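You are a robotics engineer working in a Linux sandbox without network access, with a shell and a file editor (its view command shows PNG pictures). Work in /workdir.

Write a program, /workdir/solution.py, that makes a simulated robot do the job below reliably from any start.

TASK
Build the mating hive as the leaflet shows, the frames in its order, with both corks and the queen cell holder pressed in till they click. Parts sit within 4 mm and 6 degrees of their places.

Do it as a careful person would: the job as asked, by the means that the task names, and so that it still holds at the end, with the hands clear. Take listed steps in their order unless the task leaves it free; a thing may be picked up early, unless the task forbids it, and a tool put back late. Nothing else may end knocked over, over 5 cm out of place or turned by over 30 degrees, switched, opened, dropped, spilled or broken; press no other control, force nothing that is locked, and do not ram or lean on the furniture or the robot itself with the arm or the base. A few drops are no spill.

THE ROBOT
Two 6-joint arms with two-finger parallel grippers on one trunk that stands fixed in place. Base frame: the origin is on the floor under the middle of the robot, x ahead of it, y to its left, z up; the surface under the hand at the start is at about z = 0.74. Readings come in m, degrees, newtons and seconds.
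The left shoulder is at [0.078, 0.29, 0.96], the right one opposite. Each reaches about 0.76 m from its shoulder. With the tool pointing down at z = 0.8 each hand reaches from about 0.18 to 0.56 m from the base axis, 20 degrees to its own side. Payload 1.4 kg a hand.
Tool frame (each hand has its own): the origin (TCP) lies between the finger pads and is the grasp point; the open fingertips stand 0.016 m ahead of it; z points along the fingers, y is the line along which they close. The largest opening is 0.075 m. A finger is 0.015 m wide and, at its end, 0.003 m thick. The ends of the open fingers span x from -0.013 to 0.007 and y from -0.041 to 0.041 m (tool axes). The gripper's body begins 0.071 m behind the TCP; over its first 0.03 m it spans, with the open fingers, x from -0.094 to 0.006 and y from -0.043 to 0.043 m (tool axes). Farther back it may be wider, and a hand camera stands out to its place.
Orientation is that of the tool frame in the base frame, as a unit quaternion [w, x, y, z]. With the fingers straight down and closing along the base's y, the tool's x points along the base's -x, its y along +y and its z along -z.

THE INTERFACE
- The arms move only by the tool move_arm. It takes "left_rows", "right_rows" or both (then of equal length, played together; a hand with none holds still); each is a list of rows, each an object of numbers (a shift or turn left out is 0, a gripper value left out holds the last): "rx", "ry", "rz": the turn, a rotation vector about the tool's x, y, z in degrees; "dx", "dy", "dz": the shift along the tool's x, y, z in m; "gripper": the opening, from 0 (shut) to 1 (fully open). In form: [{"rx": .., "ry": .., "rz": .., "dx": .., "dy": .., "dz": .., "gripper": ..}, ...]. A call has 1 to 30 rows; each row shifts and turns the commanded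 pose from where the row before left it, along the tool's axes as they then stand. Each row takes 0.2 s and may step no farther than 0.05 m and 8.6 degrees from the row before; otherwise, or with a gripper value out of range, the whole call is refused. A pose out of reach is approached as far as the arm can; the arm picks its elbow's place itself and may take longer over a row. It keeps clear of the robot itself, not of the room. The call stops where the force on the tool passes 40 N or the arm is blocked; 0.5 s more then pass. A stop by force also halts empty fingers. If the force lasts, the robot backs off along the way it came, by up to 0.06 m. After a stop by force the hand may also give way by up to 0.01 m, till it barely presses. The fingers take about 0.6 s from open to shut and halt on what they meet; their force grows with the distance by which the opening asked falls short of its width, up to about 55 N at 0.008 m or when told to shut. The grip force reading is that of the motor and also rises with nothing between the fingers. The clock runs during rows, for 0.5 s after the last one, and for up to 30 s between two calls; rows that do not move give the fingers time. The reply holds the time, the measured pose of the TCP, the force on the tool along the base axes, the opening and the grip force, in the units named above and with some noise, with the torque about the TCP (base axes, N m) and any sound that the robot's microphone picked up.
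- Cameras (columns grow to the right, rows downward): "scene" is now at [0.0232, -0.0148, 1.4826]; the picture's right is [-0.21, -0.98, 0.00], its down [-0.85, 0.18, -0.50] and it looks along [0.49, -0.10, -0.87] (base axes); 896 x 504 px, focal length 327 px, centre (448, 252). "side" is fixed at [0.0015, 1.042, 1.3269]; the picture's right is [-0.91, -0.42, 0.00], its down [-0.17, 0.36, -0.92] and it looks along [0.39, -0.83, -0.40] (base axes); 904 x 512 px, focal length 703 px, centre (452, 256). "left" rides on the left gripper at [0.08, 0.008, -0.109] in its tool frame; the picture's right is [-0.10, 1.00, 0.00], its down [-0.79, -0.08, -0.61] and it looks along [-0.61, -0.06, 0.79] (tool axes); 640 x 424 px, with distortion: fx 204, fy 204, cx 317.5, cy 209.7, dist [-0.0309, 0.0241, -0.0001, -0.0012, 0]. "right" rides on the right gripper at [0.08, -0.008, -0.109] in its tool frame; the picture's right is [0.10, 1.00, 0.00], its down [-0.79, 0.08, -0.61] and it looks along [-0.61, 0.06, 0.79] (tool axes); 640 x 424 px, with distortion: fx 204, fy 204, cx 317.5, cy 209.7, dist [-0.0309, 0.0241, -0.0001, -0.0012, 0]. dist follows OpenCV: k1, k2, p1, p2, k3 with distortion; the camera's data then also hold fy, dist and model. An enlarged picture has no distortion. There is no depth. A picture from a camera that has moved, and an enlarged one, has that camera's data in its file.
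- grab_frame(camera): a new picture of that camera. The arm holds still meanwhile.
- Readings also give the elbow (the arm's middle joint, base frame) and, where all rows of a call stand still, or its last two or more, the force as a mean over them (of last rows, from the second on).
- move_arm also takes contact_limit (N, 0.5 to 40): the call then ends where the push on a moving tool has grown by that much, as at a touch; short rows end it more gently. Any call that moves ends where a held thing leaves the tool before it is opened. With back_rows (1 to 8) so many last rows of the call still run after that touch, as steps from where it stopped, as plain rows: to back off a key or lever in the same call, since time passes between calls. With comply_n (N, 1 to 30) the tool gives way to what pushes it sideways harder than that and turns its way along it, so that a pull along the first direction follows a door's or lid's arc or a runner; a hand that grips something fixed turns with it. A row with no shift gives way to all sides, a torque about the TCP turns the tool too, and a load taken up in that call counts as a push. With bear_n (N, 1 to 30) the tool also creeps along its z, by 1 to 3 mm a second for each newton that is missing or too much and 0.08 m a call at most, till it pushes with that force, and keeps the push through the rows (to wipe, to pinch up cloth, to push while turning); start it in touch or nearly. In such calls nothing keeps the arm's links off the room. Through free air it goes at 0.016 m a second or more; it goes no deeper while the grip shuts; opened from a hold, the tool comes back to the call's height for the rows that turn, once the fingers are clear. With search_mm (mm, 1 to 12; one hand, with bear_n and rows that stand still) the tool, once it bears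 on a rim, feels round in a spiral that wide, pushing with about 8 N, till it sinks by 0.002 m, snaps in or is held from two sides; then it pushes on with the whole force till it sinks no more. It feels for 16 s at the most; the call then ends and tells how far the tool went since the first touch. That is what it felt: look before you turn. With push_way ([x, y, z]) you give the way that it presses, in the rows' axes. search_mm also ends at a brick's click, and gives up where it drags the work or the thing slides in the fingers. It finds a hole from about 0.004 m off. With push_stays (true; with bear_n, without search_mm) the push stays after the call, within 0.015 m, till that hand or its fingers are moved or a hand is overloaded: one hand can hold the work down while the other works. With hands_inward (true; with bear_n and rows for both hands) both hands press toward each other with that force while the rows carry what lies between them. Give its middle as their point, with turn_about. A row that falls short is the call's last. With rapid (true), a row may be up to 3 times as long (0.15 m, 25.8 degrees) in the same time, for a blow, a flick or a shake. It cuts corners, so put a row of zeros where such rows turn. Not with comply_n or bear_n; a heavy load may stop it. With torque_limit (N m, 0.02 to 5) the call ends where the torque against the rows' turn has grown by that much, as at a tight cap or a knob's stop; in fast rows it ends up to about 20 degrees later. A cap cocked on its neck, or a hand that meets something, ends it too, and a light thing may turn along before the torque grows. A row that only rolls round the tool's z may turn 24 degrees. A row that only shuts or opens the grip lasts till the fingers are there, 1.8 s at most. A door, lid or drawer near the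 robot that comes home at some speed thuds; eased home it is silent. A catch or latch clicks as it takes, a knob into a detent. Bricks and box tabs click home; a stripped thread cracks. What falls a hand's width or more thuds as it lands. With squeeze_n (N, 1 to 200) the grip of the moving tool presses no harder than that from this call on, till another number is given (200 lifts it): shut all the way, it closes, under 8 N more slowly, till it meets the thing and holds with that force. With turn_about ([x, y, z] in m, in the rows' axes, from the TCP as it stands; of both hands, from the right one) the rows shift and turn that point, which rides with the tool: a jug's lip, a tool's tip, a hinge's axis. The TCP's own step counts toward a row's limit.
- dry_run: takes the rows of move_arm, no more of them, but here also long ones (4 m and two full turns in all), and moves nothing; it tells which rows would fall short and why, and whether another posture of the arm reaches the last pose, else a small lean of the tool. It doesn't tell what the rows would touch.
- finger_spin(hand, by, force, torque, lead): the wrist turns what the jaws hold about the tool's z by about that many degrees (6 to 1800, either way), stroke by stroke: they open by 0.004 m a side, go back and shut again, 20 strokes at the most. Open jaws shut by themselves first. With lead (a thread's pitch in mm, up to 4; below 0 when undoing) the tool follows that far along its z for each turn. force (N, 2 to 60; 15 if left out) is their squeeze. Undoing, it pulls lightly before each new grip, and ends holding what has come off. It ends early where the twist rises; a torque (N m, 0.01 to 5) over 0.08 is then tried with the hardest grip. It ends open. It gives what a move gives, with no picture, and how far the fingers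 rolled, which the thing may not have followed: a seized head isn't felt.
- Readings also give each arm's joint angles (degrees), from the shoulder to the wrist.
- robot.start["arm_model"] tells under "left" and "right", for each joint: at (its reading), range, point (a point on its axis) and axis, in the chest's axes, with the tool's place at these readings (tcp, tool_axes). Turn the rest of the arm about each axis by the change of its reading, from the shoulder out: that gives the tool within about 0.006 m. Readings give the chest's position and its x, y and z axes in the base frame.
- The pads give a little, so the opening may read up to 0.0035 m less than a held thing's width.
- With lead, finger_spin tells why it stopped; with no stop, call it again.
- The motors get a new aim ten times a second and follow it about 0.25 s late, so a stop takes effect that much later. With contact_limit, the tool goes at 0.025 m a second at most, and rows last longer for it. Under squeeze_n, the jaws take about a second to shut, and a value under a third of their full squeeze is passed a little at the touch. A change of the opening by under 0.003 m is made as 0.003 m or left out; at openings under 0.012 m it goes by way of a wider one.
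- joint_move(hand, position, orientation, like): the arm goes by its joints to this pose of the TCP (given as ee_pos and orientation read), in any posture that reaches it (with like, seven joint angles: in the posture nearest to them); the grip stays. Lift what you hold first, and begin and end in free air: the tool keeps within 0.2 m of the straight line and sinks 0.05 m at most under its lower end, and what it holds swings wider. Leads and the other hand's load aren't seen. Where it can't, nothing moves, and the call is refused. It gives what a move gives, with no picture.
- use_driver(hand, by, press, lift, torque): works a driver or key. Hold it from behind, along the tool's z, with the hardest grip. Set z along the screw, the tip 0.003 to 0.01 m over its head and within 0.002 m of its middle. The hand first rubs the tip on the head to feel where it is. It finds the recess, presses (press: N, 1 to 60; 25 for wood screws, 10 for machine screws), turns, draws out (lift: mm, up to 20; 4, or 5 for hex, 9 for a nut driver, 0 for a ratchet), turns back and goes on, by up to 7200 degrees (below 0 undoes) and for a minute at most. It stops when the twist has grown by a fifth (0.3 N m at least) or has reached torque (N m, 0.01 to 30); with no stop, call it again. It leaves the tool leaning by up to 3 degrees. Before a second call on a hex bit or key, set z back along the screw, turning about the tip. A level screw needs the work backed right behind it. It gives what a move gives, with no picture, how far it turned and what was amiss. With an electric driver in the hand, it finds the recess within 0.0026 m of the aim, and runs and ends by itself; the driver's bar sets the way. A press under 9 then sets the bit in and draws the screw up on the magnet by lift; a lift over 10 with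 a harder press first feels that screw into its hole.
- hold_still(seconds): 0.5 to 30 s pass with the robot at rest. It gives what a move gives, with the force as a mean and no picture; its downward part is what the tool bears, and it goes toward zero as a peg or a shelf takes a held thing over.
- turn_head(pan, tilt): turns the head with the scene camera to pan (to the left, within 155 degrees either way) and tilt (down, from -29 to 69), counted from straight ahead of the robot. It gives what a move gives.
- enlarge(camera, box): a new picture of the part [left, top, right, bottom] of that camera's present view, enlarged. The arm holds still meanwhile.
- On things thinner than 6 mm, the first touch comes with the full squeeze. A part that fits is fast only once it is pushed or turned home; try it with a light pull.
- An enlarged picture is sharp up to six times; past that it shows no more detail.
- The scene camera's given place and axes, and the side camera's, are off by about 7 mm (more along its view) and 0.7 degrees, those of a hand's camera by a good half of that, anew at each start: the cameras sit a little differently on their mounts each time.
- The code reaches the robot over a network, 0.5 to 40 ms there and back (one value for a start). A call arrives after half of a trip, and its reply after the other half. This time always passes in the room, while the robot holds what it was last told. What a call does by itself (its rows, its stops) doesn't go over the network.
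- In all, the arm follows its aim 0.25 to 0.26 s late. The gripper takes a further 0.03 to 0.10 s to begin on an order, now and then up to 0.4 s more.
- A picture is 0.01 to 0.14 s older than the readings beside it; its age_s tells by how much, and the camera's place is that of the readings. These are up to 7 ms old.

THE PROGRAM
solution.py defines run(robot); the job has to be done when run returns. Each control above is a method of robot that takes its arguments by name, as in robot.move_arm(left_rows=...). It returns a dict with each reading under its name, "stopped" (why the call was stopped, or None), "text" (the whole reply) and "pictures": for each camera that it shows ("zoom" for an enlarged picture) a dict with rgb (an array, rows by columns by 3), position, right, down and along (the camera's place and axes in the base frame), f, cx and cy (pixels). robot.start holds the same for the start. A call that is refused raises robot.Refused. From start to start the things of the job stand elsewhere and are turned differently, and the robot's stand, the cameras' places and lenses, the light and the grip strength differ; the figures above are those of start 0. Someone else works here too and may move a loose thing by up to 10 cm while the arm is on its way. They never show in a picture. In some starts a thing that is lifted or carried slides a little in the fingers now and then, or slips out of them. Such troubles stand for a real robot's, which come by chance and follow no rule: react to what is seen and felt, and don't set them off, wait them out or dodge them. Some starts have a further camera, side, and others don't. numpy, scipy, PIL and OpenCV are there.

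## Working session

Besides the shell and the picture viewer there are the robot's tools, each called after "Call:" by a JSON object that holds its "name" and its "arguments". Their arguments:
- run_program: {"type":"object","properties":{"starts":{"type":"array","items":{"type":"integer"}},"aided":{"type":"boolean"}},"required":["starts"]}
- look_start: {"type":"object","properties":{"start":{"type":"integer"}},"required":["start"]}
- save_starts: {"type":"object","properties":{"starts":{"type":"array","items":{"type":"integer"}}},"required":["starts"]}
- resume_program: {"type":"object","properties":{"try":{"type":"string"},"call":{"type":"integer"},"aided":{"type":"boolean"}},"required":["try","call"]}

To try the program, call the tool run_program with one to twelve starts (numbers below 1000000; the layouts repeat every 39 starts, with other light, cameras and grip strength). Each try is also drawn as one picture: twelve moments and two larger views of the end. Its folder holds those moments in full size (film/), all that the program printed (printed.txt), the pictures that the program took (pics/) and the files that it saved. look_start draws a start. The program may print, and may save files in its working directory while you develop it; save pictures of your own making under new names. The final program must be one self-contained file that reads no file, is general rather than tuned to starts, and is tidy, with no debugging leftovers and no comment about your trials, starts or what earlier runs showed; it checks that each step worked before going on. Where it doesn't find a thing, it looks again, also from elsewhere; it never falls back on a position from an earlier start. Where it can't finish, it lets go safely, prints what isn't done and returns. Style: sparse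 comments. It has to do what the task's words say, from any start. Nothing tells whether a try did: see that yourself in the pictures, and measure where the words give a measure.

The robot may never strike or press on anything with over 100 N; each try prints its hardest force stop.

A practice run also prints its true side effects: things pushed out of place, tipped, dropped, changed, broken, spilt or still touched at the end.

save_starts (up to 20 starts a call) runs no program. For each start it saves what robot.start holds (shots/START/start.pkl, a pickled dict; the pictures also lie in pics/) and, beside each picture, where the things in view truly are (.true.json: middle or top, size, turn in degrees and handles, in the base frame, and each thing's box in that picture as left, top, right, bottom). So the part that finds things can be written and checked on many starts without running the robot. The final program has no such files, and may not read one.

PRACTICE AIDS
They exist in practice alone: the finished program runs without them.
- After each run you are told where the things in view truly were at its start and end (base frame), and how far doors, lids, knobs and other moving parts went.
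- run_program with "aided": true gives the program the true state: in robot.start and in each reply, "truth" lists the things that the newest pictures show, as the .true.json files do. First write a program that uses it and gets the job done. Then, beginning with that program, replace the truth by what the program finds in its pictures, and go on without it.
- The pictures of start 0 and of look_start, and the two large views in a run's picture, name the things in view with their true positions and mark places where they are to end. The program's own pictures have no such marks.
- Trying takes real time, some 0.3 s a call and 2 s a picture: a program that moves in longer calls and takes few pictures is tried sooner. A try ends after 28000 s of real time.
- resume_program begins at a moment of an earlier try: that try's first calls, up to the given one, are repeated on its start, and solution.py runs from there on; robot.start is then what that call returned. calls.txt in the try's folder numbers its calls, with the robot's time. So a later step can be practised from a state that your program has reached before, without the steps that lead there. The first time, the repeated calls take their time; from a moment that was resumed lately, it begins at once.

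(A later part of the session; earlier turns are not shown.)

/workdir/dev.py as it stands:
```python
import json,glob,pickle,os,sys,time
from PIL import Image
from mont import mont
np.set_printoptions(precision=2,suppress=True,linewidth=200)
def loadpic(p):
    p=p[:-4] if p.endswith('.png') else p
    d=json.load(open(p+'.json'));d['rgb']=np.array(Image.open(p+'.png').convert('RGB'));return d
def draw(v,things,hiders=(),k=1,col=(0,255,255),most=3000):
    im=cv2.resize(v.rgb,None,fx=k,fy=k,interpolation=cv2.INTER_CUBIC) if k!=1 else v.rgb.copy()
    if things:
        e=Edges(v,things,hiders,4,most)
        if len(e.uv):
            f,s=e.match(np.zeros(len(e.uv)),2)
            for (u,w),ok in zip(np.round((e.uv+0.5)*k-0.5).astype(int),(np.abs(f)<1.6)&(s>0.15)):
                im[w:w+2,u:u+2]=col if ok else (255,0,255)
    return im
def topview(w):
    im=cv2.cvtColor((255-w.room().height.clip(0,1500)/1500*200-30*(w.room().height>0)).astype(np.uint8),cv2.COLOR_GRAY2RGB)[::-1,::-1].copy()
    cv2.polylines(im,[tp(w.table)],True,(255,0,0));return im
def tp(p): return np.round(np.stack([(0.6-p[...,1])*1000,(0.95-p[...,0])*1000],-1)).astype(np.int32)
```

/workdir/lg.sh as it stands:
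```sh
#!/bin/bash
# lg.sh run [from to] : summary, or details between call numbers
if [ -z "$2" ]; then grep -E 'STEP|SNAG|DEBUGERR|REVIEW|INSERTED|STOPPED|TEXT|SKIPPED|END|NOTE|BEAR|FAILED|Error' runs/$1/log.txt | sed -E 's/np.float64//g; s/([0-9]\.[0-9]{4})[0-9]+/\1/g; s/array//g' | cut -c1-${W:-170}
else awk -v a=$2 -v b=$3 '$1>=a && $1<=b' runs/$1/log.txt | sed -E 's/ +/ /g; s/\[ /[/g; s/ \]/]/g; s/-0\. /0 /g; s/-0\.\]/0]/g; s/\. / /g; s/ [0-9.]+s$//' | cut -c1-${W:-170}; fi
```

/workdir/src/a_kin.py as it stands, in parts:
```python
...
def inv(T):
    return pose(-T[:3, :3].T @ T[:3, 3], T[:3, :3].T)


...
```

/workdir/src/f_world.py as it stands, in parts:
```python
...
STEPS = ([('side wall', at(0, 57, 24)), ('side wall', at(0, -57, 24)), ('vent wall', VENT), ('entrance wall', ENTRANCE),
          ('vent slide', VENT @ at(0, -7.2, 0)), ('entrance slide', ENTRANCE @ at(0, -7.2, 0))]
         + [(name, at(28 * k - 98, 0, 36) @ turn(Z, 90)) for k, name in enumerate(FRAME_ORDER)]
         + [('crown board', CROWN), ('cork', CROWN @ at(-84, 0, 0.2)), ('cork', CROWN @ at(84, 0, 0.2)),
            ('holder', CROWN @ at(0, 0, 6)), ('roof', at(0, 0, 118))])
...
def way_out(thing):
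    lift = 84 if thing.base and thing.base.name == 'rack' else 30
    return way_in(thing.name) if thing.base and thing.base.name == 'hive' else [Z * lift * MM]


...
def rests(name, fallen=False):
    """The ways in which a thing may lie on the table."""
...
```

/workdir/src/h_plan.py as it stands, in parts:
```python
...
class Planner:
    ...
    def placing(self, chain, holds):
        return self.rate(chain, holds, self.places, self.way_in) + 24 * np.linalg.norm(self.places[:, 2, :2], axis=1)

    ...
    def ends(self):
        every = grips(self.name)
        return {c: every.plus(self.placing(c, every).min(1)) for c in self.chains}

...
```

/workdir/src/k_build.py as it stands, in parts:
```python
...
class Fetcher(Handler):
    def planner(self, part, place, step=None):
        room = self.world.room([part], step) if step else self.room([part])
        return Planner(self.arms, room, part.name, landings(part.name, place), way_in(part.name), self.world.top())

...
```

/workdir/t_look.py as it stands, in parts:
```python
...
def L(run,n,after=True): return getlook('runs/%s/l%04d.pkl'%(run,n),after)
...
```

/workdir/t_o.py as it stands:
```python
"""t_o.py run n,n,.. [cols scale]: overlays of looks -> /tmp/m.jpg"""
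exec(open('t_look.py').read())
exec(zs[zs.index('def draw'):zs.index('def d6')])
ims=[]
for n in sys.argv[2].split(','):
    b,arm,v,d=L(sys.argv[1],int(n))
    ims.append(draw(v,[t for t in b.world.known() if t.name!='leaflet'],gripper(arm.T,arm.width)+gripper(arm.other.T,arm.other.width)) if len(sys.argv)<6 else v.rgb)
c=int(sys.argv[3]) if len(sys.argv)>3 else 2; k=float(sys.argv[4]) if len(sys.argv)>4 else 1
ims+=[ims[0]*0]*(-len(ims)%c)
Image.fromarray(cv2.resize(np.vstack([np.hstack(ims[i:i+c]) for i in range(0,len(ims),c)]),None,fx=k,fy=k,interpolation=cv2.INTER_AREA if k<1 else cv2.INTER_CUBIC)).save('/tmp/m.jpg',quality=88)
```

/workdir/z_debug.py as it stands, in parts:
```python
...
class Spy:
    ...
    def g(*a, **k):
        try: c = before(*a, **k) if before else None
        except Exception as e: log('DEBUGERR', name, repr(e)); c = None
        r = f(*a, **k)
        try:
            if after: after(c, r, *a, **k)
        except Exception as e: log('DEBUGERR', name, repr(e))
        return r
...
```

```bash
cd /workdir; cat src/h_plan.py
```

```text
# ---------------------------------------------------------------- grips and plans

def round_spots(z, width):
    return [((0, 0, z), (np.cos(a), np.sin(a), 0), width, 8, 0) for a in np.arange(6) * np.pi / 6]


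def frame_spots(body):
    return ([((x, 0, z), Y, body, 4.5, abs(x) / 60 + (z - 74) / 6) for x in range(-42, 43, 14) for z in (74, 77.5)]
            + [((56 * s, 0, 74), axis, width, 4.5, 2.5) for s in BOTH for axis, width in ((Y, 10), (Z, 12))])


def end_spots(*across):
    return ([((x, 0, 82), Y, 10, 7, abs(x) / 40) for x in (-32, -16, 0, 16, 32)]
            + [((37 * s, 0, z), Y, 10, 7, 1) for s in BOTH for z in (12, 50)] + [((0, -11.5, z), X, 48, 5, 2) for z in (18, 30)]
            + [((x * s, 0, z), X, width, 7, 2) for s in BOTH for x, z, width in across])


SLIDE_SPOTS = ([((0, -11, 54), X, 13.8, 6, 0), ((0, -11, 54), Z, 16, 6, 0.3), ((0, 0, 31), Z, 62, 5, 1.5)]
               + [((0, 0, z), X, 36, 7, 0.8) for z in (12, 26, 40, 54)]
               + [((x, 0, z), Y, 3, 7, 0.3) for x, z in ((0, 9), (9, 12), (-9, 12), (10, 30), (-10, 30))])

# Where a part can be pinched: the point, the line of closing, the width, the room left beside each finger and a cost.
SPOTS = {
    'side wall': ([((28 * k, 0, 83), Y, 10, 7, abs(k) * 0.5) for k in range(-3, 4)]
                  + [((28 * k, 0, z), X, 16.4, 3.3, 1.5 + abs(k) * 0.4 + (z - 85) / 3) for k in range(-3, 4) for z in (85, 86.5, 88)]
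                  + [((103 * s, 0, 50), Y, 10, 7, 2) for s in BOTH] + [((x, 0, 11), Y, 10, 7, 1) for x in (-50, 0, 50)]),
    'entrance wall': end_spots((30.25, 4, 34.5)), 'vent wall': end_spots((29.25, 27, 36.5)),
    'entrance slide': SLIDE_SPOTS, 'vent slide': SLIDE_SPOTS, 'feeder': frame_spots(20),
    **dict.fromkeys(('honey frame', 'dark frame', 'wax frame', 'dummy'), frame_spots(15)),
    'crown board': [((42 * s, 0, 22), (np.cos(a), np.sin(a), 0), 18, 8, 2 * np.sin(a) ** 2) for s in BOTH for a in np.arange(6) * np.pi / 6],
    'cork': round_spots(14, 24) + [((0, 0, 10.4), Z, 20.8, 8, 1)], 'holder': round_spots(8.5, 21.6),
    'roof': [((x, 0, 62), Y, 20, 9, abs(x) / 30) for x in range(-60, 61, 20)],
}
# Where a thing can be pinched only to drag it.
HANDLES = {'roof': [((x * s, 0, 62), Y, 20, 9, 0) for x in (100, 135) for s in BOTH],
           'hive': [((123 * s, 55 * t, z), X, 26, 9, z / 30) for s in BOTH for t in BOTH for z in (65, 90, 114)],
           'rack': [((57 * s, 36 * k, 75), X, 10, 7, 0) for s in BOTH for k in (-3.9, -3, -1, 1, 3, 3.9)],
           'stand': [((70 * s, y, 22), Y, 23.6, 7, 0) for s in BOTH for y in (50, 98)],
           'tray': [((x, 0, 22), Y, width, 7, 0) for x, width in ((-92.5, 44), (40.5, 18), (94.5, 18))]}
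WEIGHT = {'side wall': 1.0, 'entrance wall': 0.5, 'vent wall': 0.5, 'crown board': 0.9, 'roof': 2.0, **dict.fromkeys(BAR_PAINT, 0.4)}
SMALL = ('entrance slide', 'vent slide', 'cork', 'holder')
FITTINGS = ('rack', 'stand', 'tray')
STAND_OFF = 35


class Holds:
    """Ways to hold a part: tool poses in its frame, widths, openings that clear it, costs, and the poses before the fingers shut."""

    def __init__(self, G, width, opening, cost, A=None):
        self.G, self.width, self.opening, self.cost = np.asarray(G), np.asarray(width), np.asarray(opening), np.asarray(cost, float)
        self.A = self.G if A is None else np.asarray(A)

    def __len__(self):
        return len(self.cost)

    def __getitem__(self, i):
        return Holds(self.G[i], self.width[i], self.opening[i], self.cost[i], self.A[i])

    def askew(self):
        return Holds(self.A, self.width, self.opening, self.cost)

    def plus(self, cost):
        """Those that stay possible with an added cost, the cheapest first."""
        total = self.cost + cost
        return Holds(self.G, self.width, self.opening, total, self.A)[np.argsort(total)[:np.isfinite(total).sum()]]


def squared(name, G, hold):
    """The tool's pose G in a part's frame, once the fingers have centred the part and turned it square to them."""
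    y = unit(G[:3, 1] * (1, 1, 0)) if name in ROUND and abs(hold.G[2, 1]) < 0.5 else hold.G[:3, 1]
    return tool_pose(G[:3, 3] + y * ((hold.G[:3, 3] - G[:3, 3]) @ y), G[:3, 2] - y * (G[:3, 2] @ y), y)


def pinch(point, axis):
    return tool_pose(np.array(point) * MM, -Z if axis[2] == 0 else Y, np.array(axis))


@functools.cache
def grips(name, dragging=False):
    shape, rows = SHAPES[name], []
    for point, axis, width, room, cost in SPOTS.get(name, []) + HANDLES.get(name, []) * dragging:
        first = pinch(point, axis)
        manners = [(4, room, 0), (8.5, room, 0.4), (12, room, 0.7)] + [(13.5, 3.5, 2)] * (name in SMALL)
        for flip, angle, (depth, room, fine) in itertools.product((0, 180), range(0, 360, 15), manners):
            rows.append((first @ turn(Y, angle) @ turn(Z, flip) @ at(0, 0, -depth), width * MM, (width + 2 * room) * MM, cost + fine))
    holds = Holds(*zip(*rows))
    pts = np.hstack([FINE.at(holds.G, holds.width + 3 * MM), FINE.at(holds.G, holds.opening), FINE.at(holds.G @ at(0, 0, -15), holds.opening)])
    near = np.all((pts > shape.low - MM) & (pts < shape.high + MM), -1)
    hit = np.zeros(near.shape, bool)
    hit[near] = np.min([s.depth(pts[near]) for s in shape.hard], 0) < 0.9 * MM
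    return holds[~hit.any(1)]


@functools.cache
def rough_grips(name, count=16000):
    """The grips, and others that are askew to the part, so that it turns as the fingers shut."""
    rng, pts, true = np.random.default_rng(0), SHAPES[name].pts, grips(name)
    rows = list(zip(true.G, true.width, true.opening, true.cost, true.G))
    if name not in SMALL:
        for (G, width, opening, cost, _), lean in itertools.product(list(rows), (-7, -3.5, 3.5, 7)):
            rows.append((G, width, opening + 2 * MM, cost + abs(lean) / 3, G @ at(0, 0, 4) @ turn(X, lean) @ at(0, 0, -4)))
    for k in rng.integers(len(SPOTS[name]), size=count * (name in SMALL)):
        point, axis, width, _, cost = SPOTS[name][k]
        angle, twist, lean, depth = rng.uniform((0, -45, -25, 4), (360, 45, 25, 13))
        G = pinch(point, axis) @ turn(Y, angle) @ turn(Z, twist + 180 * rng.integers(2)) @ turn(X, lean) @ at(0, 0, -depth)
        x, y, z = carry(inv(G), pts).T / MM
        within, deeper = [(z < end) & (x < 8) & (x > z - end - 7) for end in (18, 22)]
        y, wider, skew = y[within], y[deeper], np.hypot(twist, lean)
        if len(y) and np.ptp(y) < min(width + 3 + 0.6 * skew, 63) and not (name == 'holder' and pts[within, 2].min() < -9 * MM):
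            G = G @ at(0, (y.min() + y.max()) / 2)
            cost += 1 + (skew / 22) ** 2 + depth / 10 + (np.ptp(wider) - np.ptp(y)) / 4
            rows.append((G, width * MM, min(np.ptp(y) + 13, 75) * MM, cost, G))
    return Holds(*zip(*rows))


@functools.cache
def pushes(name):
    """Poses of the shut fingers with their tips on the top of a part."""
    return Holds(*zip(*[(pose(Z * SHAPES[name].high[2], turn(Z, yaw) @ turn(Y, 180 + lean)) @ at(0, 0, -16), 0, 0, abs(lean) / 5)
                        for yaw in range(0, 360, 15) for lean in (-30, -20, -10, 0, 10, 20, 30)]))


@functools.cache
def outline(name):
    return dots(SHAPES[name], 12, 0)[0]


@functools.cache
def stations():
    """Poses in mid air at which a part may pass from hand to hand."""
    rng = np.random.default_rng(0)
    n = 3000
    S = np.tile(np.eye(4), (n, 1, 1))
    lean = Rotation.from_rotvec(rng.standard_normal((n, 3)) * rng.choice([0.15, 0.5, 2], (n, 1)))
    S[:, :3, :3] = (lean * Rotation.from_rotvec(np.outer(rng.uniform(0, 2 * np.pi, n), Z))).as_matrix()
    S[:, :3, 3] = rng.uniform((0.28, -0.12, 0.92), (0.48, 0.12, 1.08), (n, 3))
    return S


class Plan:
    """The next thing to do with a part: the hold to take on it, and then where to bring it."""

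    def __init__(self, cost=np.inf, chain=None, hold=None, kind=None, S=None, taker=None, take=None, end=None):
        self.cost, self.chain, self.hold, self.kind, self.S, self.taker, self.take = cost, chain, hold, kind, S, taker, take
        self.end, self.then = end, None


def cheapest(plans):
    return min(plans, key=lambda p: p.cost, default=Plan())


def some_of(holds, count):
    """A mixed choice of the better holds."""
    return holds[np.argsort(holds.cost + RNG.uniform(0, 2, len(holds)))[:count]]


class Planner:
    """Finds a way to bring a part to one of its places, directly, from hand to hand or by way of the table."""

    def __init__(self, chains, room, name, places, way_in, top):
        self.chains, self.room, self.name, self.places, self.way_in, self.top = chains, room, name, np.array(places), way_in, top

    def strain(self, chain, holds, S, way):
        """The joints along a way and at the stand-off, and the cost of reach and weight, for pairs of holds and poses."""
        T = S @ holds.G
        Ts = np.stack([T, T @ at(0, 0, -STAND_OFF / 2), T @ at(0, 0, -STAND_OFF)] + [pose(d) @ T for d in way], 1)
        q, room = chain.solve(Ts)
        q, room = q.reshape(len(T), -1, 6), room.reshape(len(T), -1).min(1)
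        lever = (S[:, :3, :3] @ (SHAPES[self.name].centre - holds.G[:, :3, 3])[..., None])[..., 0]
        twist = np.abs(np.sum(np.cross(lever, Z) * T[:, :3, 1], 1)) * WEIGHT.get(self.name, 0)
        cost = 0.25 * (16 - room).clip(0) ** 2 / 12 + twist / 0.03 + 1.2 * (1 + T[:, 2, 2])
        for G in chain.mishaps[self.name]:
            cost += 0.3 + 1.5 * np.exp(-np.sum(((holds.G - G)[:, :3] / (0.6, 0.6, 0.6, 0.025)) ** 2, (1, 2)))
        return q, np.where((room > 3) & (np.abs(q - q[:, :1]).max((1, 2)) < 60), cost, np.inf)

    def rate(self, chain, holds, poses, way):
        """The cost of each hold (rows) on the part at each pose (columns)."""
        i, j = np.indices((len(holds), len(poses))).reshape(2, -1)
        if not len(i):
            return np.zeros((len(holds), len(poses)))
        q, cost = self.strain(chain, holds[i], poses[j], way)
        for grade, fine in ((0, np.inf), (1, 1.0)):
            left = np.flatnonzero(np.isfinite(cost))
            for k in range(q.shape[1]):
                good = self.room.clear(chain, q[left, k], (holds.opening if k < 3 else holds.width)[i[left]], grade)
                cost[left[~good]] += fine
                left = left[good]
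        left = np.flatnonzero(np.isfinite(cost))
        T = poses[j[left]] @ holds.G[i[left]]
        eyes = eyes_of(T @ at(0, 0, -STAND_OFF))
        cost[left] += 2.0 * ~self.room.shows(eyes, T[:, :3, 3]) + 8.0 * (eyes[:, 2] < T[:, 2, 3] + 0.01)
        return cost.reshape(len(holds), -1)

    def placing(self, chain, holds):
        return self.rate(chain, holds, self.places, self.way_in) + 24 * np.linalg.norm(self.places[:, 2, :2], axis=1)

    def direct(self, chain, holds):
        if not len(holds):
            return Plan()
        cost = holds.cost[:, None] + self.placing(chain, holds)
        i, j = np.unravel_index(cost.argmin(), cost.shape)
        return Plan(cost[i, j], chain, holds[i], 'place', self.places[j])

    def hand_over(self, giver, gives, taker, takes, enough=5):
        marks = np.array([(0, 0, 5), (-44, 0, -100), (-44, 0, -140), (75, 0, -120), (-45, 0, -50)]) * MM, np.array([7, 48, 34, 24, 26]) * MM
        gives, takes = some_of(gives, 500), some_of(takes, 800)
        i, j = np.nonzero(apart(placed(gives.G, marks[0])[:, None], marks[1], placed(takes.G, marks[0])[None], marks[1]) > 0)
        plans = []
        for k in np.argsort(gives.cost[i] + takes.cost[j])[:1500]:
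            give, take = gives[i[k]], takes[j[k]]
            for hull, share in ((COARSE, 0.15), (FINE, 0.3)):
                a, b = [hull.at([h.G, h.G @ at(0, 0, -22)], h.opening).reshape(-1, 3) for h in (give, take)]
                spare = apart(a, np.tile(share * hull.size, 2), b, np.tile(share * hull.size, 2)) / MM
                if spare < 2:
                    break
            else:
                plans.append(self.meet(giver, give, taker, take))
                plans[-1].cost += max(0, 10 - spare) / 4
                if sum(np.isfinite(p.cost) for p in plans) >= enough or len(plans) > 10 * enough:
                    break
        return cheapest(plans)

    def meet(self, giver, give, taker, take):
        S = stations() @ pose(-SHAPES[self.name].centre)
        qs, cost = [], 4 + give.cost + take.cost + (1 - S[:, 2, 2]) * WEIGHT.get(self.name, 0)
        for chain, hold in ((giver, give), (taker, take)):
            q, c = self.strain(chain, hold[None], S, ())
            qs.append(q)
            cost = cost + 0.5 * c
        k = np.argsort(cost)[:30]
        k = k[np.isfinite(cost[k])]
        for chain, hold, q in zip((giver, taker), (give, take), qs):
            k = k[self.room.clear(chain, q[k, 0], hold.opening, 3, carry(inv(hold.G), outline(self.name)))]
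            k = k[self.room.clear(chain, q[k, 2], hold.opening, 3)]
        if len(k):
            (a, ra), (b, rb) = balls(giver, qs[0][k, 0], give.opening), balls(taker, qs[1][k, 0], take.opening)
            k = k[np.minimum(apart(a[:, :13], ra[:13], b, rb), apart(a, ra, b[:, :13], rb[:13])) > 0.03]
        return Plan(cost[k[0]], giver, give, 'hand over', S[k[0]], taker, take) if len(k) else Plan()

    def by_table(self, starts, ends, rest, later=None):
        """A spot to set the part down at, from which it is easily taken with one of the end holds, also in a later room."""
        taker, up = later or self, [0.03 * Z]
        S = np.array([pose((*RNG.uniform((0.245, -0.55), (0.55, 0.45)), TABLE_Z), turn(Z, RNG.uniform(0, 360))) @ rest for _ in range(5000)])
        for some in (outline(self.name)[::10], outline(self.name)):
            pts = placed(S, some)
            S = S[self.room.bare(pts) & taker.room.bare(pts) & np.all(pts[..., :2] @ self.top[:, :2].T + self.top[:, 2] < 0, (1, 2))]
        S = S[np.argsort(np.abs(S[:, 1, 3] + 0.05) + RNG.uniform(0, 0.5, len(S)))[:400]]
        starts, ends = [{c: some_of(h, n) for c, h in some.items()} for some, n in ((starts, 30), (ends, 250 if later else 40))]
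        before = {c: h.cost[:, None] + self.rate(c, h, S, up) for c, h in starts.items()}
        usable = np.flatnonzero(np.any([np.isfinite(cost).any(0) for cost in before.values()], 0))[:120]
        ease = np.zeros((2, len(S)))
        ease[:, usable] = [np.exp(-h.cost[:, None] - taker.rate(c, h, S[usable], up)).sum(0) for c, h in ends.items()]
        after = -np.log(ease + 0.01).sum(0) if later else 1 - np.log(ease.sum(0) + 1e-99)
        after[ease.sum(0) == 0] = np.inf
        plans = []
        for chain, cost in before.items():
            if cost.size:
                i, j = np.unravel_index((cost + after).argmin(), cost.shape)
                plans.append(Plan(5 + 2 * ('wall' in self.name) + cost[i, j] + after[j], chain, starts[chain][i], 'set down', S[j]))
        return cheapest(plans)

    def aside(self, starts, T, later):
        """A plan to set the part down, as it lies at T, where it is easy to take."""
        rest = lying(SHAPES[self.name], T[2, :3])
        ends = later.ends() if self.name in PRESSED else dict.fromkeys(self.chains, grips(self.name))
        return self.by_table(starts, {c: h[h.G[:, :3, 2] @ rest[2, :3] < -0.4] for c, h in ends.items()}, rest, later)

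    def ends(self):
        every = grips(self.name)
        return {c: every.plus(self.placing(c, every).min(1)) for c in self.chains}

    def picks(self, T, way_out, every=None):
        every = every or grips(self.name)
        return {c: every.plus(self.rate(c, every.askew(), T[None], way_out)[:, 0]) for c in self.chains}

    def hardship(self, poses, holds=None):
        """How hard the part is to take at each pose, with any hold or with those listed by arm; beyond reach it keeps rising."""
        if holds is None:
            every = grips(self.name, True)
            every = every[every.G[:, :3, 2] @ poses[0, 2, :3] < -0.3]
            holds = dict.fromkeys(self.chains, every[np.random.default_rng(0).permutation(len(every))[:250]])
        holds = {c: h for c, h in holds.items() if len(h)}
        spare = np.max([[c.solve(S @ h.G)[1].max() for S in poses] for c, h in holds.items()], 0)
        far = 120 * (np.min([np.linalg.norm(poses[:, :3, 3] - arm_base(c.hand), axis=1) for c in holds], 0) - 0.55).clip(0)
        cost = 30 - spare.clip(max=15) / 4
        best = np.argsort(cost + far, kind='stable')[:120]
        for c, h in holds.items():
            cost[best] = np.minimum(cost[best], (h.cost[:, None] + self.rate(c, h, poses[best], [0.03 * Z])).min(0))
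        return cost + far

    def plan(self, starts):
        """The best plan that begins with one of these holds, listed by arm."""
        best = cheapest(self.direct(c, h[:150]) for c, h in starts.items())
        least = min((h.cost[0] for h in starts.values() if len(h)), default=np.inf)
        if best.cost <= least + 5:
            return best
        every, ends = grips(self.name), self.ends()
        other = dict(zip(self.chains, self.chains[::-1]))
        plans = [best]
        if 'slide' not in self.name:
            plans += [self.by_table(starts, ends, group[0].T) for group in rests(self.name)]
        if self.name not in PRESSED + ('roof',) and (self.name != 'crown board' or not np.isfinite(cheapest(plans).cost)):
            plans += [self.hand_over(c, h, other[c], ends[other[c]]) for c, h in starts.items()]
        if self.name != 'roof' and not np.isfinite(cheapest(plans).cost):
            for c, holds in starts.items():
                plans += self.there_and_back(c, holds, other[c], every, ends[c])
        best = cheapest(plans)
        last = best.then or best
        if last.kind == 'hand over':
            last.then = self.direct(last.taker, last.take[None])
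        return best

    def there_and_back(self, chain, holds, helper, every, ends):
        plans = []
        order = np.argsort(every.cost + RNG.uniform(0, 1.5, len(every)))
        for k in order[:60 if len(holds) and len(ends) else 0]:
            first = self.hand_over(chain, holds[:40], helper, every[[k]], 1)
            if np.isfinite(first.cost):
                first.then = self.hand_over(helper, every[[k]], chain, ends[:60], 1)
                first.cost += first.then.cost
                plans += [first] * int(np.isfinite(first.cost))
            if len(plans) > 3:
                break
        return plans


class Slider(Planner):
    """Finds a way to drag or push a thing over the table."""

    def __init__(self, chains, world, thing):
        super().__init__(chains, world.room([thing]), thing.name, [], [], world.top())
        self.thing, self.whole = thing, world.room()

    def moved(self, shifts, angles):
        S = np.tile(self.thing.T, (len(angles), 1, 1))
        R, centre = Rotation.from_rotvec(np.outer(angles, Z)).as_matrix(), self.thing.centre
        S[:, :3, :3], S[:, :3, 3] = R @ S[0, :3, :3], centre + shifts + R @ (S[0, :3, 3] - centre)
        return S

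    def risk(self, S):
        """The cost of running the thing into others or near the table's edge."""
        pts = placed(S, outline(self.name))
        height = self.room.height[tuple(self.room.cell(pts).T)].T
        crowded = np.mean((height > 0) - 0.8 * (height > 5000) + (self.room.ahead(pts) < 0.01), 1)
        over = np.max(S[:, :2, 3] @ self.top[:, :2].T + self.top[:, 2], 1) + 0.3 * self.thing.shape.radius
        return 60 * crowded + 200 * over.clip(0)

    def drag(self, chain, judge, drift):
        holds = some_of(self.picks(self.thing.T, [], rough_grips(self.name, 80000) if self.name in SMALL else grips(self.name, True))[chain], 16)
        if not len(holds):
            return Plan()
        shifts = (RNG.normal(0, 0.035, (900, 3)) * RNG.choice([0.3, 1, 1, 2, 2], (900, 1)) + drift) * (1, 1, 0)
        angles = RNG.normal(0, 1, 900) * RNG.choice([0, 0.06, 0.35], 900)
        S, half = self.moved(shifts, angles), self.moved(shifts / 2, angles / 2)
        cost = holds.cost[:, None] + 0.2 * (self.rate(chain, holds, S, []) + self.rate(chain, holds, half, []))
        total = 0.2 * cost.min(0) + np.maximum(self.risk(S), self.risk(half)) + 10 * np.linalg.norm(shifts, axis=1) + np.abs(angles)
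        k = np.flatnonzero(np.isfinite(total))
        total[k] += judge(S[k]) if len(k) else 0
        k = total.argmin()
        hold = holds[cost[:, k].argmin()]
        return Plan(total[k], chain, hold, 'drag', S[k], end=S[k] @ hold.G)

    def push(self, chain, judge, high):
        """A push with the fingertips at some height (mm) over the table."""
        thing, n = self.thing, 1500
        solid = Room([thing]).height > 10 * high
        soft = cv2.GaussianBlur(solid.astype(np.float32), (0, 0), 2 if self.name in SMALL else 6)
        rim = np.argwhere(~solid & (soft > 0.4))
        rim = rim[np.linalg.norm(rim * MM + Room.LOW - arm_base(chain.hand)[:2], axis=1) < 0.76]
        if not len(rim):
            return Plan()
        rim = RNG.choice(rim, n)
        inward = np.dstack(np.gradient(soft))[tuple(rim.T)] @ (1, 1j)
        inward /= np.abs(inward)
        touch, way = (rim * MM + Room.LOW) @ (1, 1j), inward * np.exp(1j * RNG.uniform(-0.6, 0.6, n))

        # Plane vectors are complex numbers here. The thing slides and turns under a tip that doesn't slip.
        spread, wanted = 0.8 * thing.shape.radius, RNG.uniform(0.015, 0.13, n)
        shift, angle, travel = np.zeros(n, complex), np.zeros(n), np.zeros(n)
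        for _ in range(65):
            lever = 1j * (touch - complex(*thing.centre[:2])) * np.exp(1j * angle) / spread
            force = way - lever * (lever * way.conj()).real / (1 + np.abs(lever) ** 2)
            step = 2 * MM * (travel < wanted) * (np.abs(np.angle(force / inward / np.exp(1j * angle))) < 0.6)
            shift, angle, travel = shift + force * step, angle + (lever * force.conj()).real / spread * step, travel + step
        shift, touch, inward, way = [np.column_stack([c.real, c.imag, np.zeros(n)]) for c in (shift, touch, inward, way)]
        S = self.moved(shift, angle)
        cost = np.where(travel > 0.01, self.risk(S) + 10 * travel + judge(S), np.inf)
        for k in np.argsort(cost)[:np.isfinite(cost).sum()]:
            for spare in np.array((7,) if self.name in SMALL else (7, 12, 17, 24)) * MM:
                d = way[k] * (travel[k] + spare)
                T = self.poke(chain, touch[k] - spare * way[k] + Z * (TABLE_Z + (high + 1) * MM), d)
                if T is not None:
                    return Plan(cost[k], chain, Holds(inv(thing.T) @ T, 0, 0, 0), 'push', S[k], end=shifted(T, d))
        return Plan()

    def poke(self, chain, tip, d):
        """A pose of the shut fingers with their tip at a point, from which they can travel by d."""
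        lean = np.cross(unit(tip - arm_base(chain.hand)), Z) * RNG.uniform(-0.3, 1.1, (250, 1)) + RNG.normal(0, 0.3, (250, 3))
        T = np.tile(np.eye(4), (250, 1, 1))
        T[:, :3, :3] = (Rotation.from_rotvec(lean) * Rotation.from_rotvec(np.outer(RNG.uniform(0, 2 * np.pi, 250), Z))).as_matrix() * (-1, 1, -1)
        T[:, :3, 3], back = tip - 0.016 * T[:, :3, 2], -0.01 * unit(d)
        for shift, room, grade in ((0 * d, self.whole, 0), (d, self.room, 0), (d / 2, self.room, 0), (back, self.whole, 0), (back + 0.04 * Z, self.whole, 1)):
            q, spare = chain.solve(pose(shift) @ T)
            T = T[spare > 4][room.clear(chain, q[spare > 4], 0, grade)]
            if not len(T):
                return None
        return T[T[:, 2, 2].argmin()]

    def best(self, hardship, gain, drift):
        """The best way that makes the thing less hard to deal with, by gain at least. Drags are sought round a drift."""
        def judge(S):
            hard = hardship(S)
            return np.where(hard < hardship(self.thing.T[None])[0] - gain, hard, np.inf)

        plan = cheapest(self.drag(chain, judge, drift) for chain in self.chains)
        levels = (5,) if self.name in SMALL else (10, 62) if self.name == 'roof' else (10,)
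        return plan if np.isfinite(plan.cost) else cheapest(self.push(chain, judge, high) for chain in self.chains for high in levels)
```

```bash
cd /workdir; cat t_look.py; cat dev2.py; W=170 ./lg.sh 019_start24 782 830; grep -n "def rests" -A14 src/*.py; grep -n "def landings" -A14 src/*.py
```

```text
exec(open('dev2.py').read())
zs=open('z_debug.py').read()
exec(zs[zs.index('def d6'):zs.index('def wrap')]);exec(zs[zs.index('def restore'):zs.index('def load(')])
class R:
    start=pickle.load(open('shots/3/start.pkl','rb'))
def getlook(path,after=False):
    d=pickle.load(open(path,'rb'));b=Builder(R);restore(b,d['after' if after else 'st'])
    pic={**d['pic'],'rgb':cv2.imdecode(d['pic']['rgb'],1)}
    arm=b.arms[HANDS.index(d['args'][0])];v=View(pic);v.T=arm.T@arm.eye
    return b,arm,v,d
def L(run,n,after=True): return getlook('runs/%s/l%04d.pkl'%(run,n),after)
def crop(rgb,x,y,w,h,k=4): return cv2.resize(rgb[y:y+h,x:x+w],None,fx=k,fy=k,interpolation=cv2.INTER_CUBIC)
import glob
for f in sorted(glob.glob('src/[a-x]_*.py')): exec(compile(open(f).read(),f,'exec'))
exec(open('dev.py').read())
 782 look r f513 arm[-0.2 -0.9 -0.1 0.2 0.1 -0.2] m0.82 | cork 0.90/116 [0.2 0 -1 0 0 0]
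 782 STEP 17 holder real 2772s clock 1831
 782 PLAN holder left set down 8.8 [3.9 0 9.5] y z [-1 0 -0.3] S [349.4 242 750.6]
 784 go r [-110 0 65 85 90 0.] qerr [0.1 -5.7 5.1 -1.3 0.5 0.8] sag [0 3.4 -6.6 4 0.4 -0.5]
 785 grip l [37.6] ->38.0
 788 go l [70 63 48 64 103 -94.] qerr [0 -0.6 -0.3 0.6 0 0.2] sag [-0.1 0.7 -0.9 0.6 0.2 -0.3]
 789 look l f516 arm[-2.7 0.7 -4.2 0.3 0.3 0] m0.74 | holder 0.91/158 [-1.5 0.2 0.6 -1.8 5.3 0.8]
 790 go l [68 65 48 62 98 -95.] qerr [0 0.3 0.3 -0.2 0.3 -0.4] sag [-0.1 0.4 -1.2 0.8 -0.1 0.1]
 791 look l f513 arm[0.7 1.2 -1.8 0.2 0.3 0.2] m0.65 | holder 0.79/208 [0 0.2 -2.3 2.3 -3.6 -1.2] BAD side wall 0.07/150
 792 glide l err [-0.3 -1.9 4.4 -0.6 0.2 0.3] F [0.2 1 1.8]
 793 look l f513 arm[1.5 1 1.7 0 0.1 0.2] m0.62 | holder 0.77/219 [-0.3 0 0.1 -1.4 -0.5 0.] BAD side wall 0.25/218
 794 glide l err [-0.6 -0.9 -1 0.2 0.3 0.1] F [-0.3 -0.1 -1.1]
 795 look l f516 arm[-0.2 0.5 -0.5 0.1 0.1 0.] m0.62 | holder 0.76/220 [0.2 0 0.7 -2.1 -0.6 0.2] BAD side wall 0.29/147
 796 grip l [29.6 23.6 18.6 0 0.] ->20.5
 797 glide l err [0.9 -1.3 -1.1 -0.1 -0.1 0] F [1.7 -5.9 -1.7]
 798 look l f516 arm[-0.6 0.5 -3.4 0.3 0.2 0] m0.61 | held 0.78/206 [0 0.2 -0.1 -1.4 -0.6 -0.1] BAD side wall 0.18/247
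 798 NOTE set_down left 
 801 go l [-1 26 118 37 86 50.] qerr [-0.1 0.6 -0.9 0.3 0.3 -0.3] sag [0 -0.2 -0.3 0.5 -0.5 0.4]
 802 look l f513 arm[0.2 -1.5 1.5 -0.3 0 -0.3] m0.78 | held 0.81/205 [0.1 0 -0.1 -0.5 0.1 -0.1]
 803 glide l err [0.4 -0.5 0.4 -0.2 -0.1 0.1] F [0.1 -0.4 0.7]
 804 glide l err [-0.4 -1.2 3.4 -0.4 0.1 0.2] F [-2 0.6 8.7]
 805 glide l err [0 -0.4 0.8 -0.2 0.2 0.1] F [-2.5 0.2 2.7]
 806 grip l [23.6 37.6] ->37.5
 807 glide l err [0.2 -0.3 -0.5 -0.4 -0.2 0.4] F [1.5 -0.8 -1.6]
 808 look l f513 arm[0.5 0.1 -0.3 -0.1 0 0] m0.79 | holder 0.84/214 [3.3 1.6 0.7 -7.9 8.3 0.6]
 808 PLAN holder left set down 8.8 [4 0 8.5] y z [-1 0 0] S [420 247.2 750.6]
 809 go r [-110 0 65 85 90 0.] qerr [-0.1 -0.3 0.4 -1.3 0.2 0.] sag [0.1 3.7 -7 4 0.3 -0.5]
 810 grip l [37.6] ->37.5
 811 go l [1 21 113 49 89 54.] qerr [-0.2 -0.1 0.4 -0.5 -0.9 0.1] sag [0.2 -0.1 -0.7 1 0.4 0.3]
 812 look l f516 arm[0.2 0.7 0.9 -0.1 -0.2 0.1] m0.82 | holder 0.88/195 [0 -0.3 0.9 -0.7 -1.3 0.2]
 813 go l [1 25 118 38 89 53.] qerr [0.3 -0.1 -0.3 0.2 0.4 0.2] sag [-0.1 0 -0.4 0.9 0 0.2]
 814 look l f513 arm[0 -0.1 0.2 -0.2 0.1 0.1] m0.83 | holder 0.82/221 [-0.4 -0.3 0.3 0.5 1.9 -0.2]
 815 glide l err [-0.5 0.3 0.6 -0.1 0.1 0.3] F [0.3 0.3 1.]
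 816 look l f513 arm[0.2 -0.7 0.4 0 -0.1 -0.1] m0.76 | holder 0.74/239 [0.2 0.1 -0.4 0.4 1.4 -0.1]
 817 grip l [29.6 23.6 18.6 0 0.] ->20.5
 818 glide l err [-1.6 0 -2.1 0 0.1 0.] F [-0.7 0.4 -2.]
 819 look l f513 arm[0 -0.1 -0.3 0 0.1 -0.1] m0.80 | held 0.71/221 [0.3 0.1 0.5 -0.9 0.2 0.1]
 819 NOTE set_down left 
 820 go l [4 31 109 40 100 86.] qerr [-0.1 0.2 -0.3 0.4 -0.5 -0.2] sag [0 -0.2 -0.1 0.4 0.6 0.4]
 821 look l f516 arm[-0.9 -0.1 1.6 -0.4 0.2 0.2] m0.65 | held 0.63/224 [0.1 -0.1 -0.4 -0.4 0.4 0.1]
 822 glide l err [0.4 1 0.9 0.4 0.1 0.1] F [-1.3 0.5 1.2]
 823 glide l err [-0.3 1.4 3.8 0.5 0.2 0.1] F [-3.2 0.4 9.3]
 824 glide l err [0.3 0.2 0.9 -0.1 -0.1 0] F [-1.8 0.7 3.9]
 825 grip l [23.6 37.6] ->37.5
 826 glide l err [-0.5 1.6 -2.6 0.1 0 -0.2] F [0.1 0.4 -1.6]
 827 look l f513 arm[-0.1 0 0.1 -0.2 0.1 0.1] m0.71 | holder 0.80/234 [0.6 3.3 2.2 -11.7 3.1 -0.2]
 827 PLAN holder left set down 8.8 [4 0 8.5] y z [-1 0 0] S [445.3 279.8 750.6]
 828 grip l [37.6] ->37.5
 830 go l [11 32 105 46 88 -87.] qerr [-0.1 -0.2 0 0.1 0.7 0.2] sag [0.1 0 -0.1 0.3 -0.1 0.3]
src/f_world.py:74:def rests(name, fallen=False):
src/f_world.py-75-    """The ways in which a thing may lie on the table."""
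src/f_world.py-76-    ups = RESTS.get(name, [Z])
src/f_world.py-77-    if fallen and name in BOARDS:
src/f_world.py-78-        ups = [Z] + FLAT
src/f_world.py-79-    if fallen and name == 'holder':
src/f_world.py-80-        ups = ups + [-Z]
src/f_world.py-81-    return [[Thing(name, SHAPES[name], lying(SHAPES[name], up))] for up in ups]
src/f_world.py-82-
src/f_world.py-83-
src/f_world.py-84-def filled(name, content):
src/f_world.py-85-    return [[Thing(name, SHAPES[name], np.eye(4))] + [Thing(n, SHAPES.get(n, ANY_FRAME), T) for n, T in content]]
src/f_world.py-86-
src/f_world.py-87-
src/f_world.py-88-def upright(T, z=None):
src/f_world.py:31:def landings(name, T):
src/f_world.py-32-    """The poses in which a part may be let go at its place. The roof may be set on one eave first, where the arm is too short."""
src/f_world.py-33-    tilts = [at(0, 68 * s, 10) @ turn(X, -s * a) @ at(0, -68 * s, -10) for a in (3, 6, 9) for s in BOTH if name == 'roof']
src/f_world.py-34-    return [S @ tilt for S in alike(name, T) for tilt in [np.eye(4)] + tilts]
src/f_world.py-35-
src/f_world.py-36-
src/f_world.py-37-def way_in(name):
src/f_world.py-38-    return [Z * (DEPTH[name] + 8) * s * MM for s in ((0.5, 1) if DEPTH[name] > 30 else (1,))]
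src/f_world.py-39-
src/f_world.py-40-
src/f_world.py-41-def way_out(thing):
src/f_world.py-42-    lift = 84 if thing.base and thing.base.name == 'rack' else 30
src/f_world.py-43-    return way_in(thing.name) if thing.base and thing.base.name == 'hive' else [Z * lift * MM]
src/f_world.py-44-
src/f_world.py-45-
```

```bash
cd /workdir; cat > t_h1.py <<'E'
exec(open('t_look.py').read())
np.set_printoptions(precision=2,suppress=True,linewidth=200)
run,n=sys.argv[1],int(sys.argv[2])
b,arm,v,d=L(run,n)
w=b.world;part=w['holder'];hive=w['hive'];parent=w['crown board']
local=inv(dict(STEPS)['crown board'])@dict(STEPS)['holder']
pl=b.planner(part,parent.T@local)
print('part axes',part.T[:3,:3], 'rest', rests('holder')[0][0].T)
picks=pl.picks(part.T,way_out(part));ends=pl.ends()
for c in b.arms:
    h=picks[c];e=ends[c]
    print(c.hand,len(h),len(e))
    if len(e): print(' ends',[(round(float(e.cost[k]),1),e.G[k,:3,2].round(2).tolist()) for k in range(0,min(len(e),60),10)])
    if len(h):
        tot=h.cost+pl.placing(c,h).min(1);o=np.argsort(tot)[:5]
        print(' direct',[(int(k),round(float(h.cost[k]),1),round(float(tot[k]),1),h.G[k,:3,2].round(2).tolist()) for k in o])
print([ (g[0].T[2,:3],g[0].T[2,3]) for g in rests('holder')])
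E
python3 t_h1.py 019_start24 808; python3 t_h1.py 019_start31 1004 2>&1 | tail -5; sed -n 1,73p src/f_world.py
```

```text
part axes [[ 0.02  0.79  0.61]
 [-0.02 -0.61  0.79]
 [ 1.   -0.03 -0.  ]] rest [[ 0.2   0.   -0.98 -0.  ]
 [ 0.    1.    0.   -0.  ]
 [ 0.98  0.    0.2   0.01]
 [ 0.    0.    0.    1.  ]]
left 11 72
 ends [(2.1, [-0.35, -0.61, -0.71]), (2.1, [0.35, -0.61, -0.71]), (3.4, [0.0, 0.71, -0.71]), (10.4, [0.43, -0.75, -0.5]), (10.6, [-0.84, -0.48, -0.26]), (11.7, [0.43, -0.75, -0.5])]
 direct [(2, 0.9, 10.5, [-0.87, 0.0, -0.5]), (1, 0.7, 10.7, [-0.97, 0.0, -0.26]), (8, 2.2, 11.8, [-0.87, 0.0, -0.5]), (7, 2.0, 12.0, [-0.97, 0.0, -0.26]), (3, 1.4, inf, [-1.0, 0.0, -0.0])]
right 0 204
 ends [(0.8, [0.0, 0.0, -1.0]), (0.8, [0.0, 0.0, -1.0]), (1.5, [0.0, 0.0, -1.0]), (1.8, [-0.13, -0.22, -0.97]), (1.8, [0.26, -0.0, -0.97]), (1.9, [-0.43, -0.25, -0.87])]
[(array([0.98, 0.  , 0.2 ]), np.float64(0.010590271297461939))]
 direct [(1, 0.7, 10.7, [-0.97, 0.0, -0.26]), (7, 1.9, 11.5, [-0.87, 0.0, -0.5]), (11, 2.2, 11.8, [-0.87, 0.0, -0.5]), (9, 2.0, 12.0, [-0.97, 0.0, -0.26]), (3, 1.4, inf, [-1.0, 0.0, -0.0])]
right 9 120
 ends [(1.9, [-0.25, 0.43, -0.87]), (1.9, [0.43, 0.25, -0.87]), (2.1, [0.0, -0.71, -0.71]), (2.4, [-0.5, 0.0, -0.87]), (3.2, [-0.43, 0.25, -0.87]), (3.4, [-0.71, 0.0, -0.71])]
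 direct [(0, 0.7, inf, [-1.0, 0.0, -0.0]), (1, 0.7, inf, [-0.97, 0.0, -0.26]), (2, 1.4, inf, [-1.0, 0.0, -0.0]), (3, 1.4, inf, [-0.97, 0.0, -0.26]), (4, 1.9, inf, [-0.87, 0.0, -0.5])]
[(array([0.98, 0.  , 0.2 ]), np.float64(0.010590271297461939))]


# ---------------------------------------------------------------- the job and the things on the table

FRAME_ORDER = ['feeder', 'honey frame', 'dark frame', 'dark frame', 'dark frame', 'honey frame', 'wax frame', 'dummy']
BAR_PAINT = {'feeder': 'green', 'honey frame': 'yellow', 'dark frame': 'red', 'wax frame': 'white', 'dummy': 'blue'}
ENTRANCE, VENT, CROWN = at(125, 0, 24) @ turn(Z, 90), at(-125, 0, 24) @ turn(Z, -90), at(0, 0, 116)

# The leaflet's steps: each part and its place in the hive, whose x points to the landing board.
STEPS = ([('side wall', at(0, 57, 24)), ('side wall', at(0, -57, 24)), ('vent wall', VENT), ('entrance wall', ENTRANCE),
          ('vent slide', VENT @ at(0, -7.2, 0)), ('entrance slide', ENTRANCE @ at(0, -7.2, 0))]
         + [(name, at(28 * k - 98, 0, 36) @ turn(Z, 90)) for k, name in enumerate(FRAME_ORDER)]
         + [('crown board', CROWN), ('cork', CROWN @ at(-84, 0, 0.2)), ('cork', CROWN @ at(84, 0, 0.2)),
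            ('holder', CROWN @ at(0, 0, 6)), ('roof', at(0, 0, 118))])

# How far above its place a part is clear of what guides it (mm), and the turns that leave it the same.
DEPTH = {'side wall': 104, 'vent wall': 104, 'entrance wall': 104, 'vent slide': 36, 'entrance slide': 36, 'crown board': 12,
         'cork': 6, 'holder': 23, 'roof': 25, **dict.fromkeys(BAR_PAINT, 80), 'feeder': 92}
GATE = {'holder': 6, 'roof': 10, **dict.fromkeys(BAR_PAINT, 12)}
BOARDS = ('side wall', 'vent wall', 'entrance wall', *BAR_PAINT)
PRESSED, ROUND = ('cork', 'holder'), ('cork', 'holder', 'crown board')
PARENT = {'vent slide': 'vent wall', 'entrance slide': 'entrance wall', 'cork': 'crown board', 'holder': 'crown board'}
TURNS = {'side wall': 2, 'crown board': 2, 'roof': 2, 'cork': 12, 'holder': 12, **dict.fromkeys(BAR_PAINT, 2)}


def alike(name, T):
    n = TURNS.get(name, 1)
    return [T @ turn(Z, 360 * k / n) for k in range(n)]


def landings(name, T):
    """The poses in which a part may be let go at its place. The roof may be set on one eave first, where the arm is too short."""
    tilts = [at(0, 68 * s, 10) @ turn(X, -s * a) @ at(0, -68 * s, -10) for a in (3, 6, 9) for s in BOTH if name == 'roof']
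    return [S @ tilt for S in alike(name, T) for tilt in [np.eye(4)] + tilts]


def way_in(name):
    return [Z * (DEPTH[name] + 8) * s * MM for s in ((0.5, 1) if DEPTH[name] > 30 else (1,))]


def way_out(thing):
    lift = 84 if thing.base and thing.base.name == 'rack' else 30
    return way_in(thing.name) if thing.base and thing.base.name == 'hive' else [Z * lift * MM]


def astray(part, T):
    """How far a part is from a place (mm). A frame's height is seen poorly, and it sits either well or far too high."""
    return np.abs(part.off(T) * (1, 1, 0.6 if part.name in BAR_PAINT else 1)).max()


def slack(thing):
    """The ways in which a thing may be off from where it is thought to be."""
    if thing.base is not None:
        play = {'stand': ((2.5, 0.6, 0.1), (1.2, 0.1, 0.4)), 'rack': ((1.5, 2, 0.2), (1.5, 0.1, 1))}
        return leeway(*play.get(thing.base.name, ((0.6, 0.6, 0.2 if thing.home else 2), (0.4, 0.4, 0.3))), thing.T)
    if thing.name not in DEPTH:
        return leeway((2.5, 2.5, 0.2), (0.03, 0.03, 0.7))
    level = thing.T[2, 2] > 0.999 and thing.sure
    return leeway((3, 3, 0.3), (0.2, 0.2, 1.5)) if level else leeway((3, 3, 1.5), (4, 4, 4))


RACK_SLOTS = [at(0, 36 * k - 126, 12) for k in range(8)]
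STAND_SLOTS = [('side wall', at(0, 50, 8)), ('side wall', at(0, 98, 8)), ('entrance wall', at(62, 0, 8)), ('vent wall', at(-62, 0, 8))]
ANY_FRAME = frame_shape('any', [block(102, 15, (68, 80), 'any'), block(88, 14, (0, 68), 'comb')])
TOP_BAR = {name: frame_shape(paint, [block(102, 20 if name == 'feeder' else 15, (68, 80), paint)]) for name, paint in BAR_PAINT.items()}
WALL = Shape([block((0, 1000), (-300, 0), (1690, 1700), 'black')])
PLATFORM = Shape([block((-150, 164), 910, (800, 857), 'grey')])

FLAT = [Y, -Y]
SLIDE_RESTS = [(0, 1, .4), (0, 1, -.1), -Y, X, -X, (.8, .6, .2), (-.8, .6, .2)]
RESTS = {'entrance slide': SLIDE_RESTS, 'vent slide': SLIDE_RESTS, 'holder': [(1, 0, .2)], 'cork': [Z, X]}
```

```bash
cd /workdir; grep -n "holder" src/c_shapes.py; python3 t_o.py 019_start24 808,812,816,827 2 1.0 raw; grep -h "holder 0\." runs/019_start24/log.txt | head -3; for s in 20 21 22 23 24 25 26 27 28 29 30 31; do grep -h "NOTE search" runs/019_start$s/log.txt | grep -o "('holder', array([^)]*), array([^)]*)" | head -1; done
```

```text
103:def holder_shape():
120:    'crown board': crown_shape(), 'cork': cork_shape(), 'holder': holder_shape(), 'roof': roof_shape(),
  52 look r f513 arm[-0.9 -0.3  0.4  0.   0.3  0.2] m0.68 | holder 0.00/0 [-0.3 -2.7 -0.1 -0.2 -0.3  1. ] 0.3s
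  54 look r f513 arm[ 0.3  0.2 -1.2 -0.   0.1  0.2] m0.81 | holder 0.00/0 [0. 0. 0. 0. 0. 0.] 0.3s
  56 look r f513 arm[ 0.5 -1.5  1.1  0.1  0.  -0.2] m0.67 | holder 0.00/0 [0. 0. 0. 0. 0. 0.] 0.3s
('holder', array([ 587.9, -352.1,  750.1]), array([1. , 0. , 0.1])
('holder', array([183.2,  19.4, 750.5]), array([ 1. , -0. ,  0.2])
('holder', array([ 563. , -272. ,  749.5]), array([1. , 0. , 0.2])
('holder', array([236.1,  44.6, 750.7]), array([1. , 0. , 0.1])
('holder', array([582.8, -83.9, 750.9]), array([1. , 0. , 0.1])
('holder', array([ 349.8, -102.7,  750.4]), array([1. , 0. , 0.2])
('holder', array([ 566.3, -130.1,  749.7]), array([ 1. , -0. ,  0.2])
('holder', array([ 263. , -301.4,  750.5]), array([ 1. , -0. ,  0.1])
('holder', array([ 549.4, -120.5,  749.7]), array([ 1. , -0. ,  0.2])
('holder', array([ 436. , -240.8,  749.8]), array([ 1. , -0. ,  0.2])
('holder', array([ 430.3, -304.7,  750.1]), array([1. , 0. , 0.1])
('holder', array([ 478.7, -235.9,  749.9]), array([ 1. , -0. ,  0.1])
```

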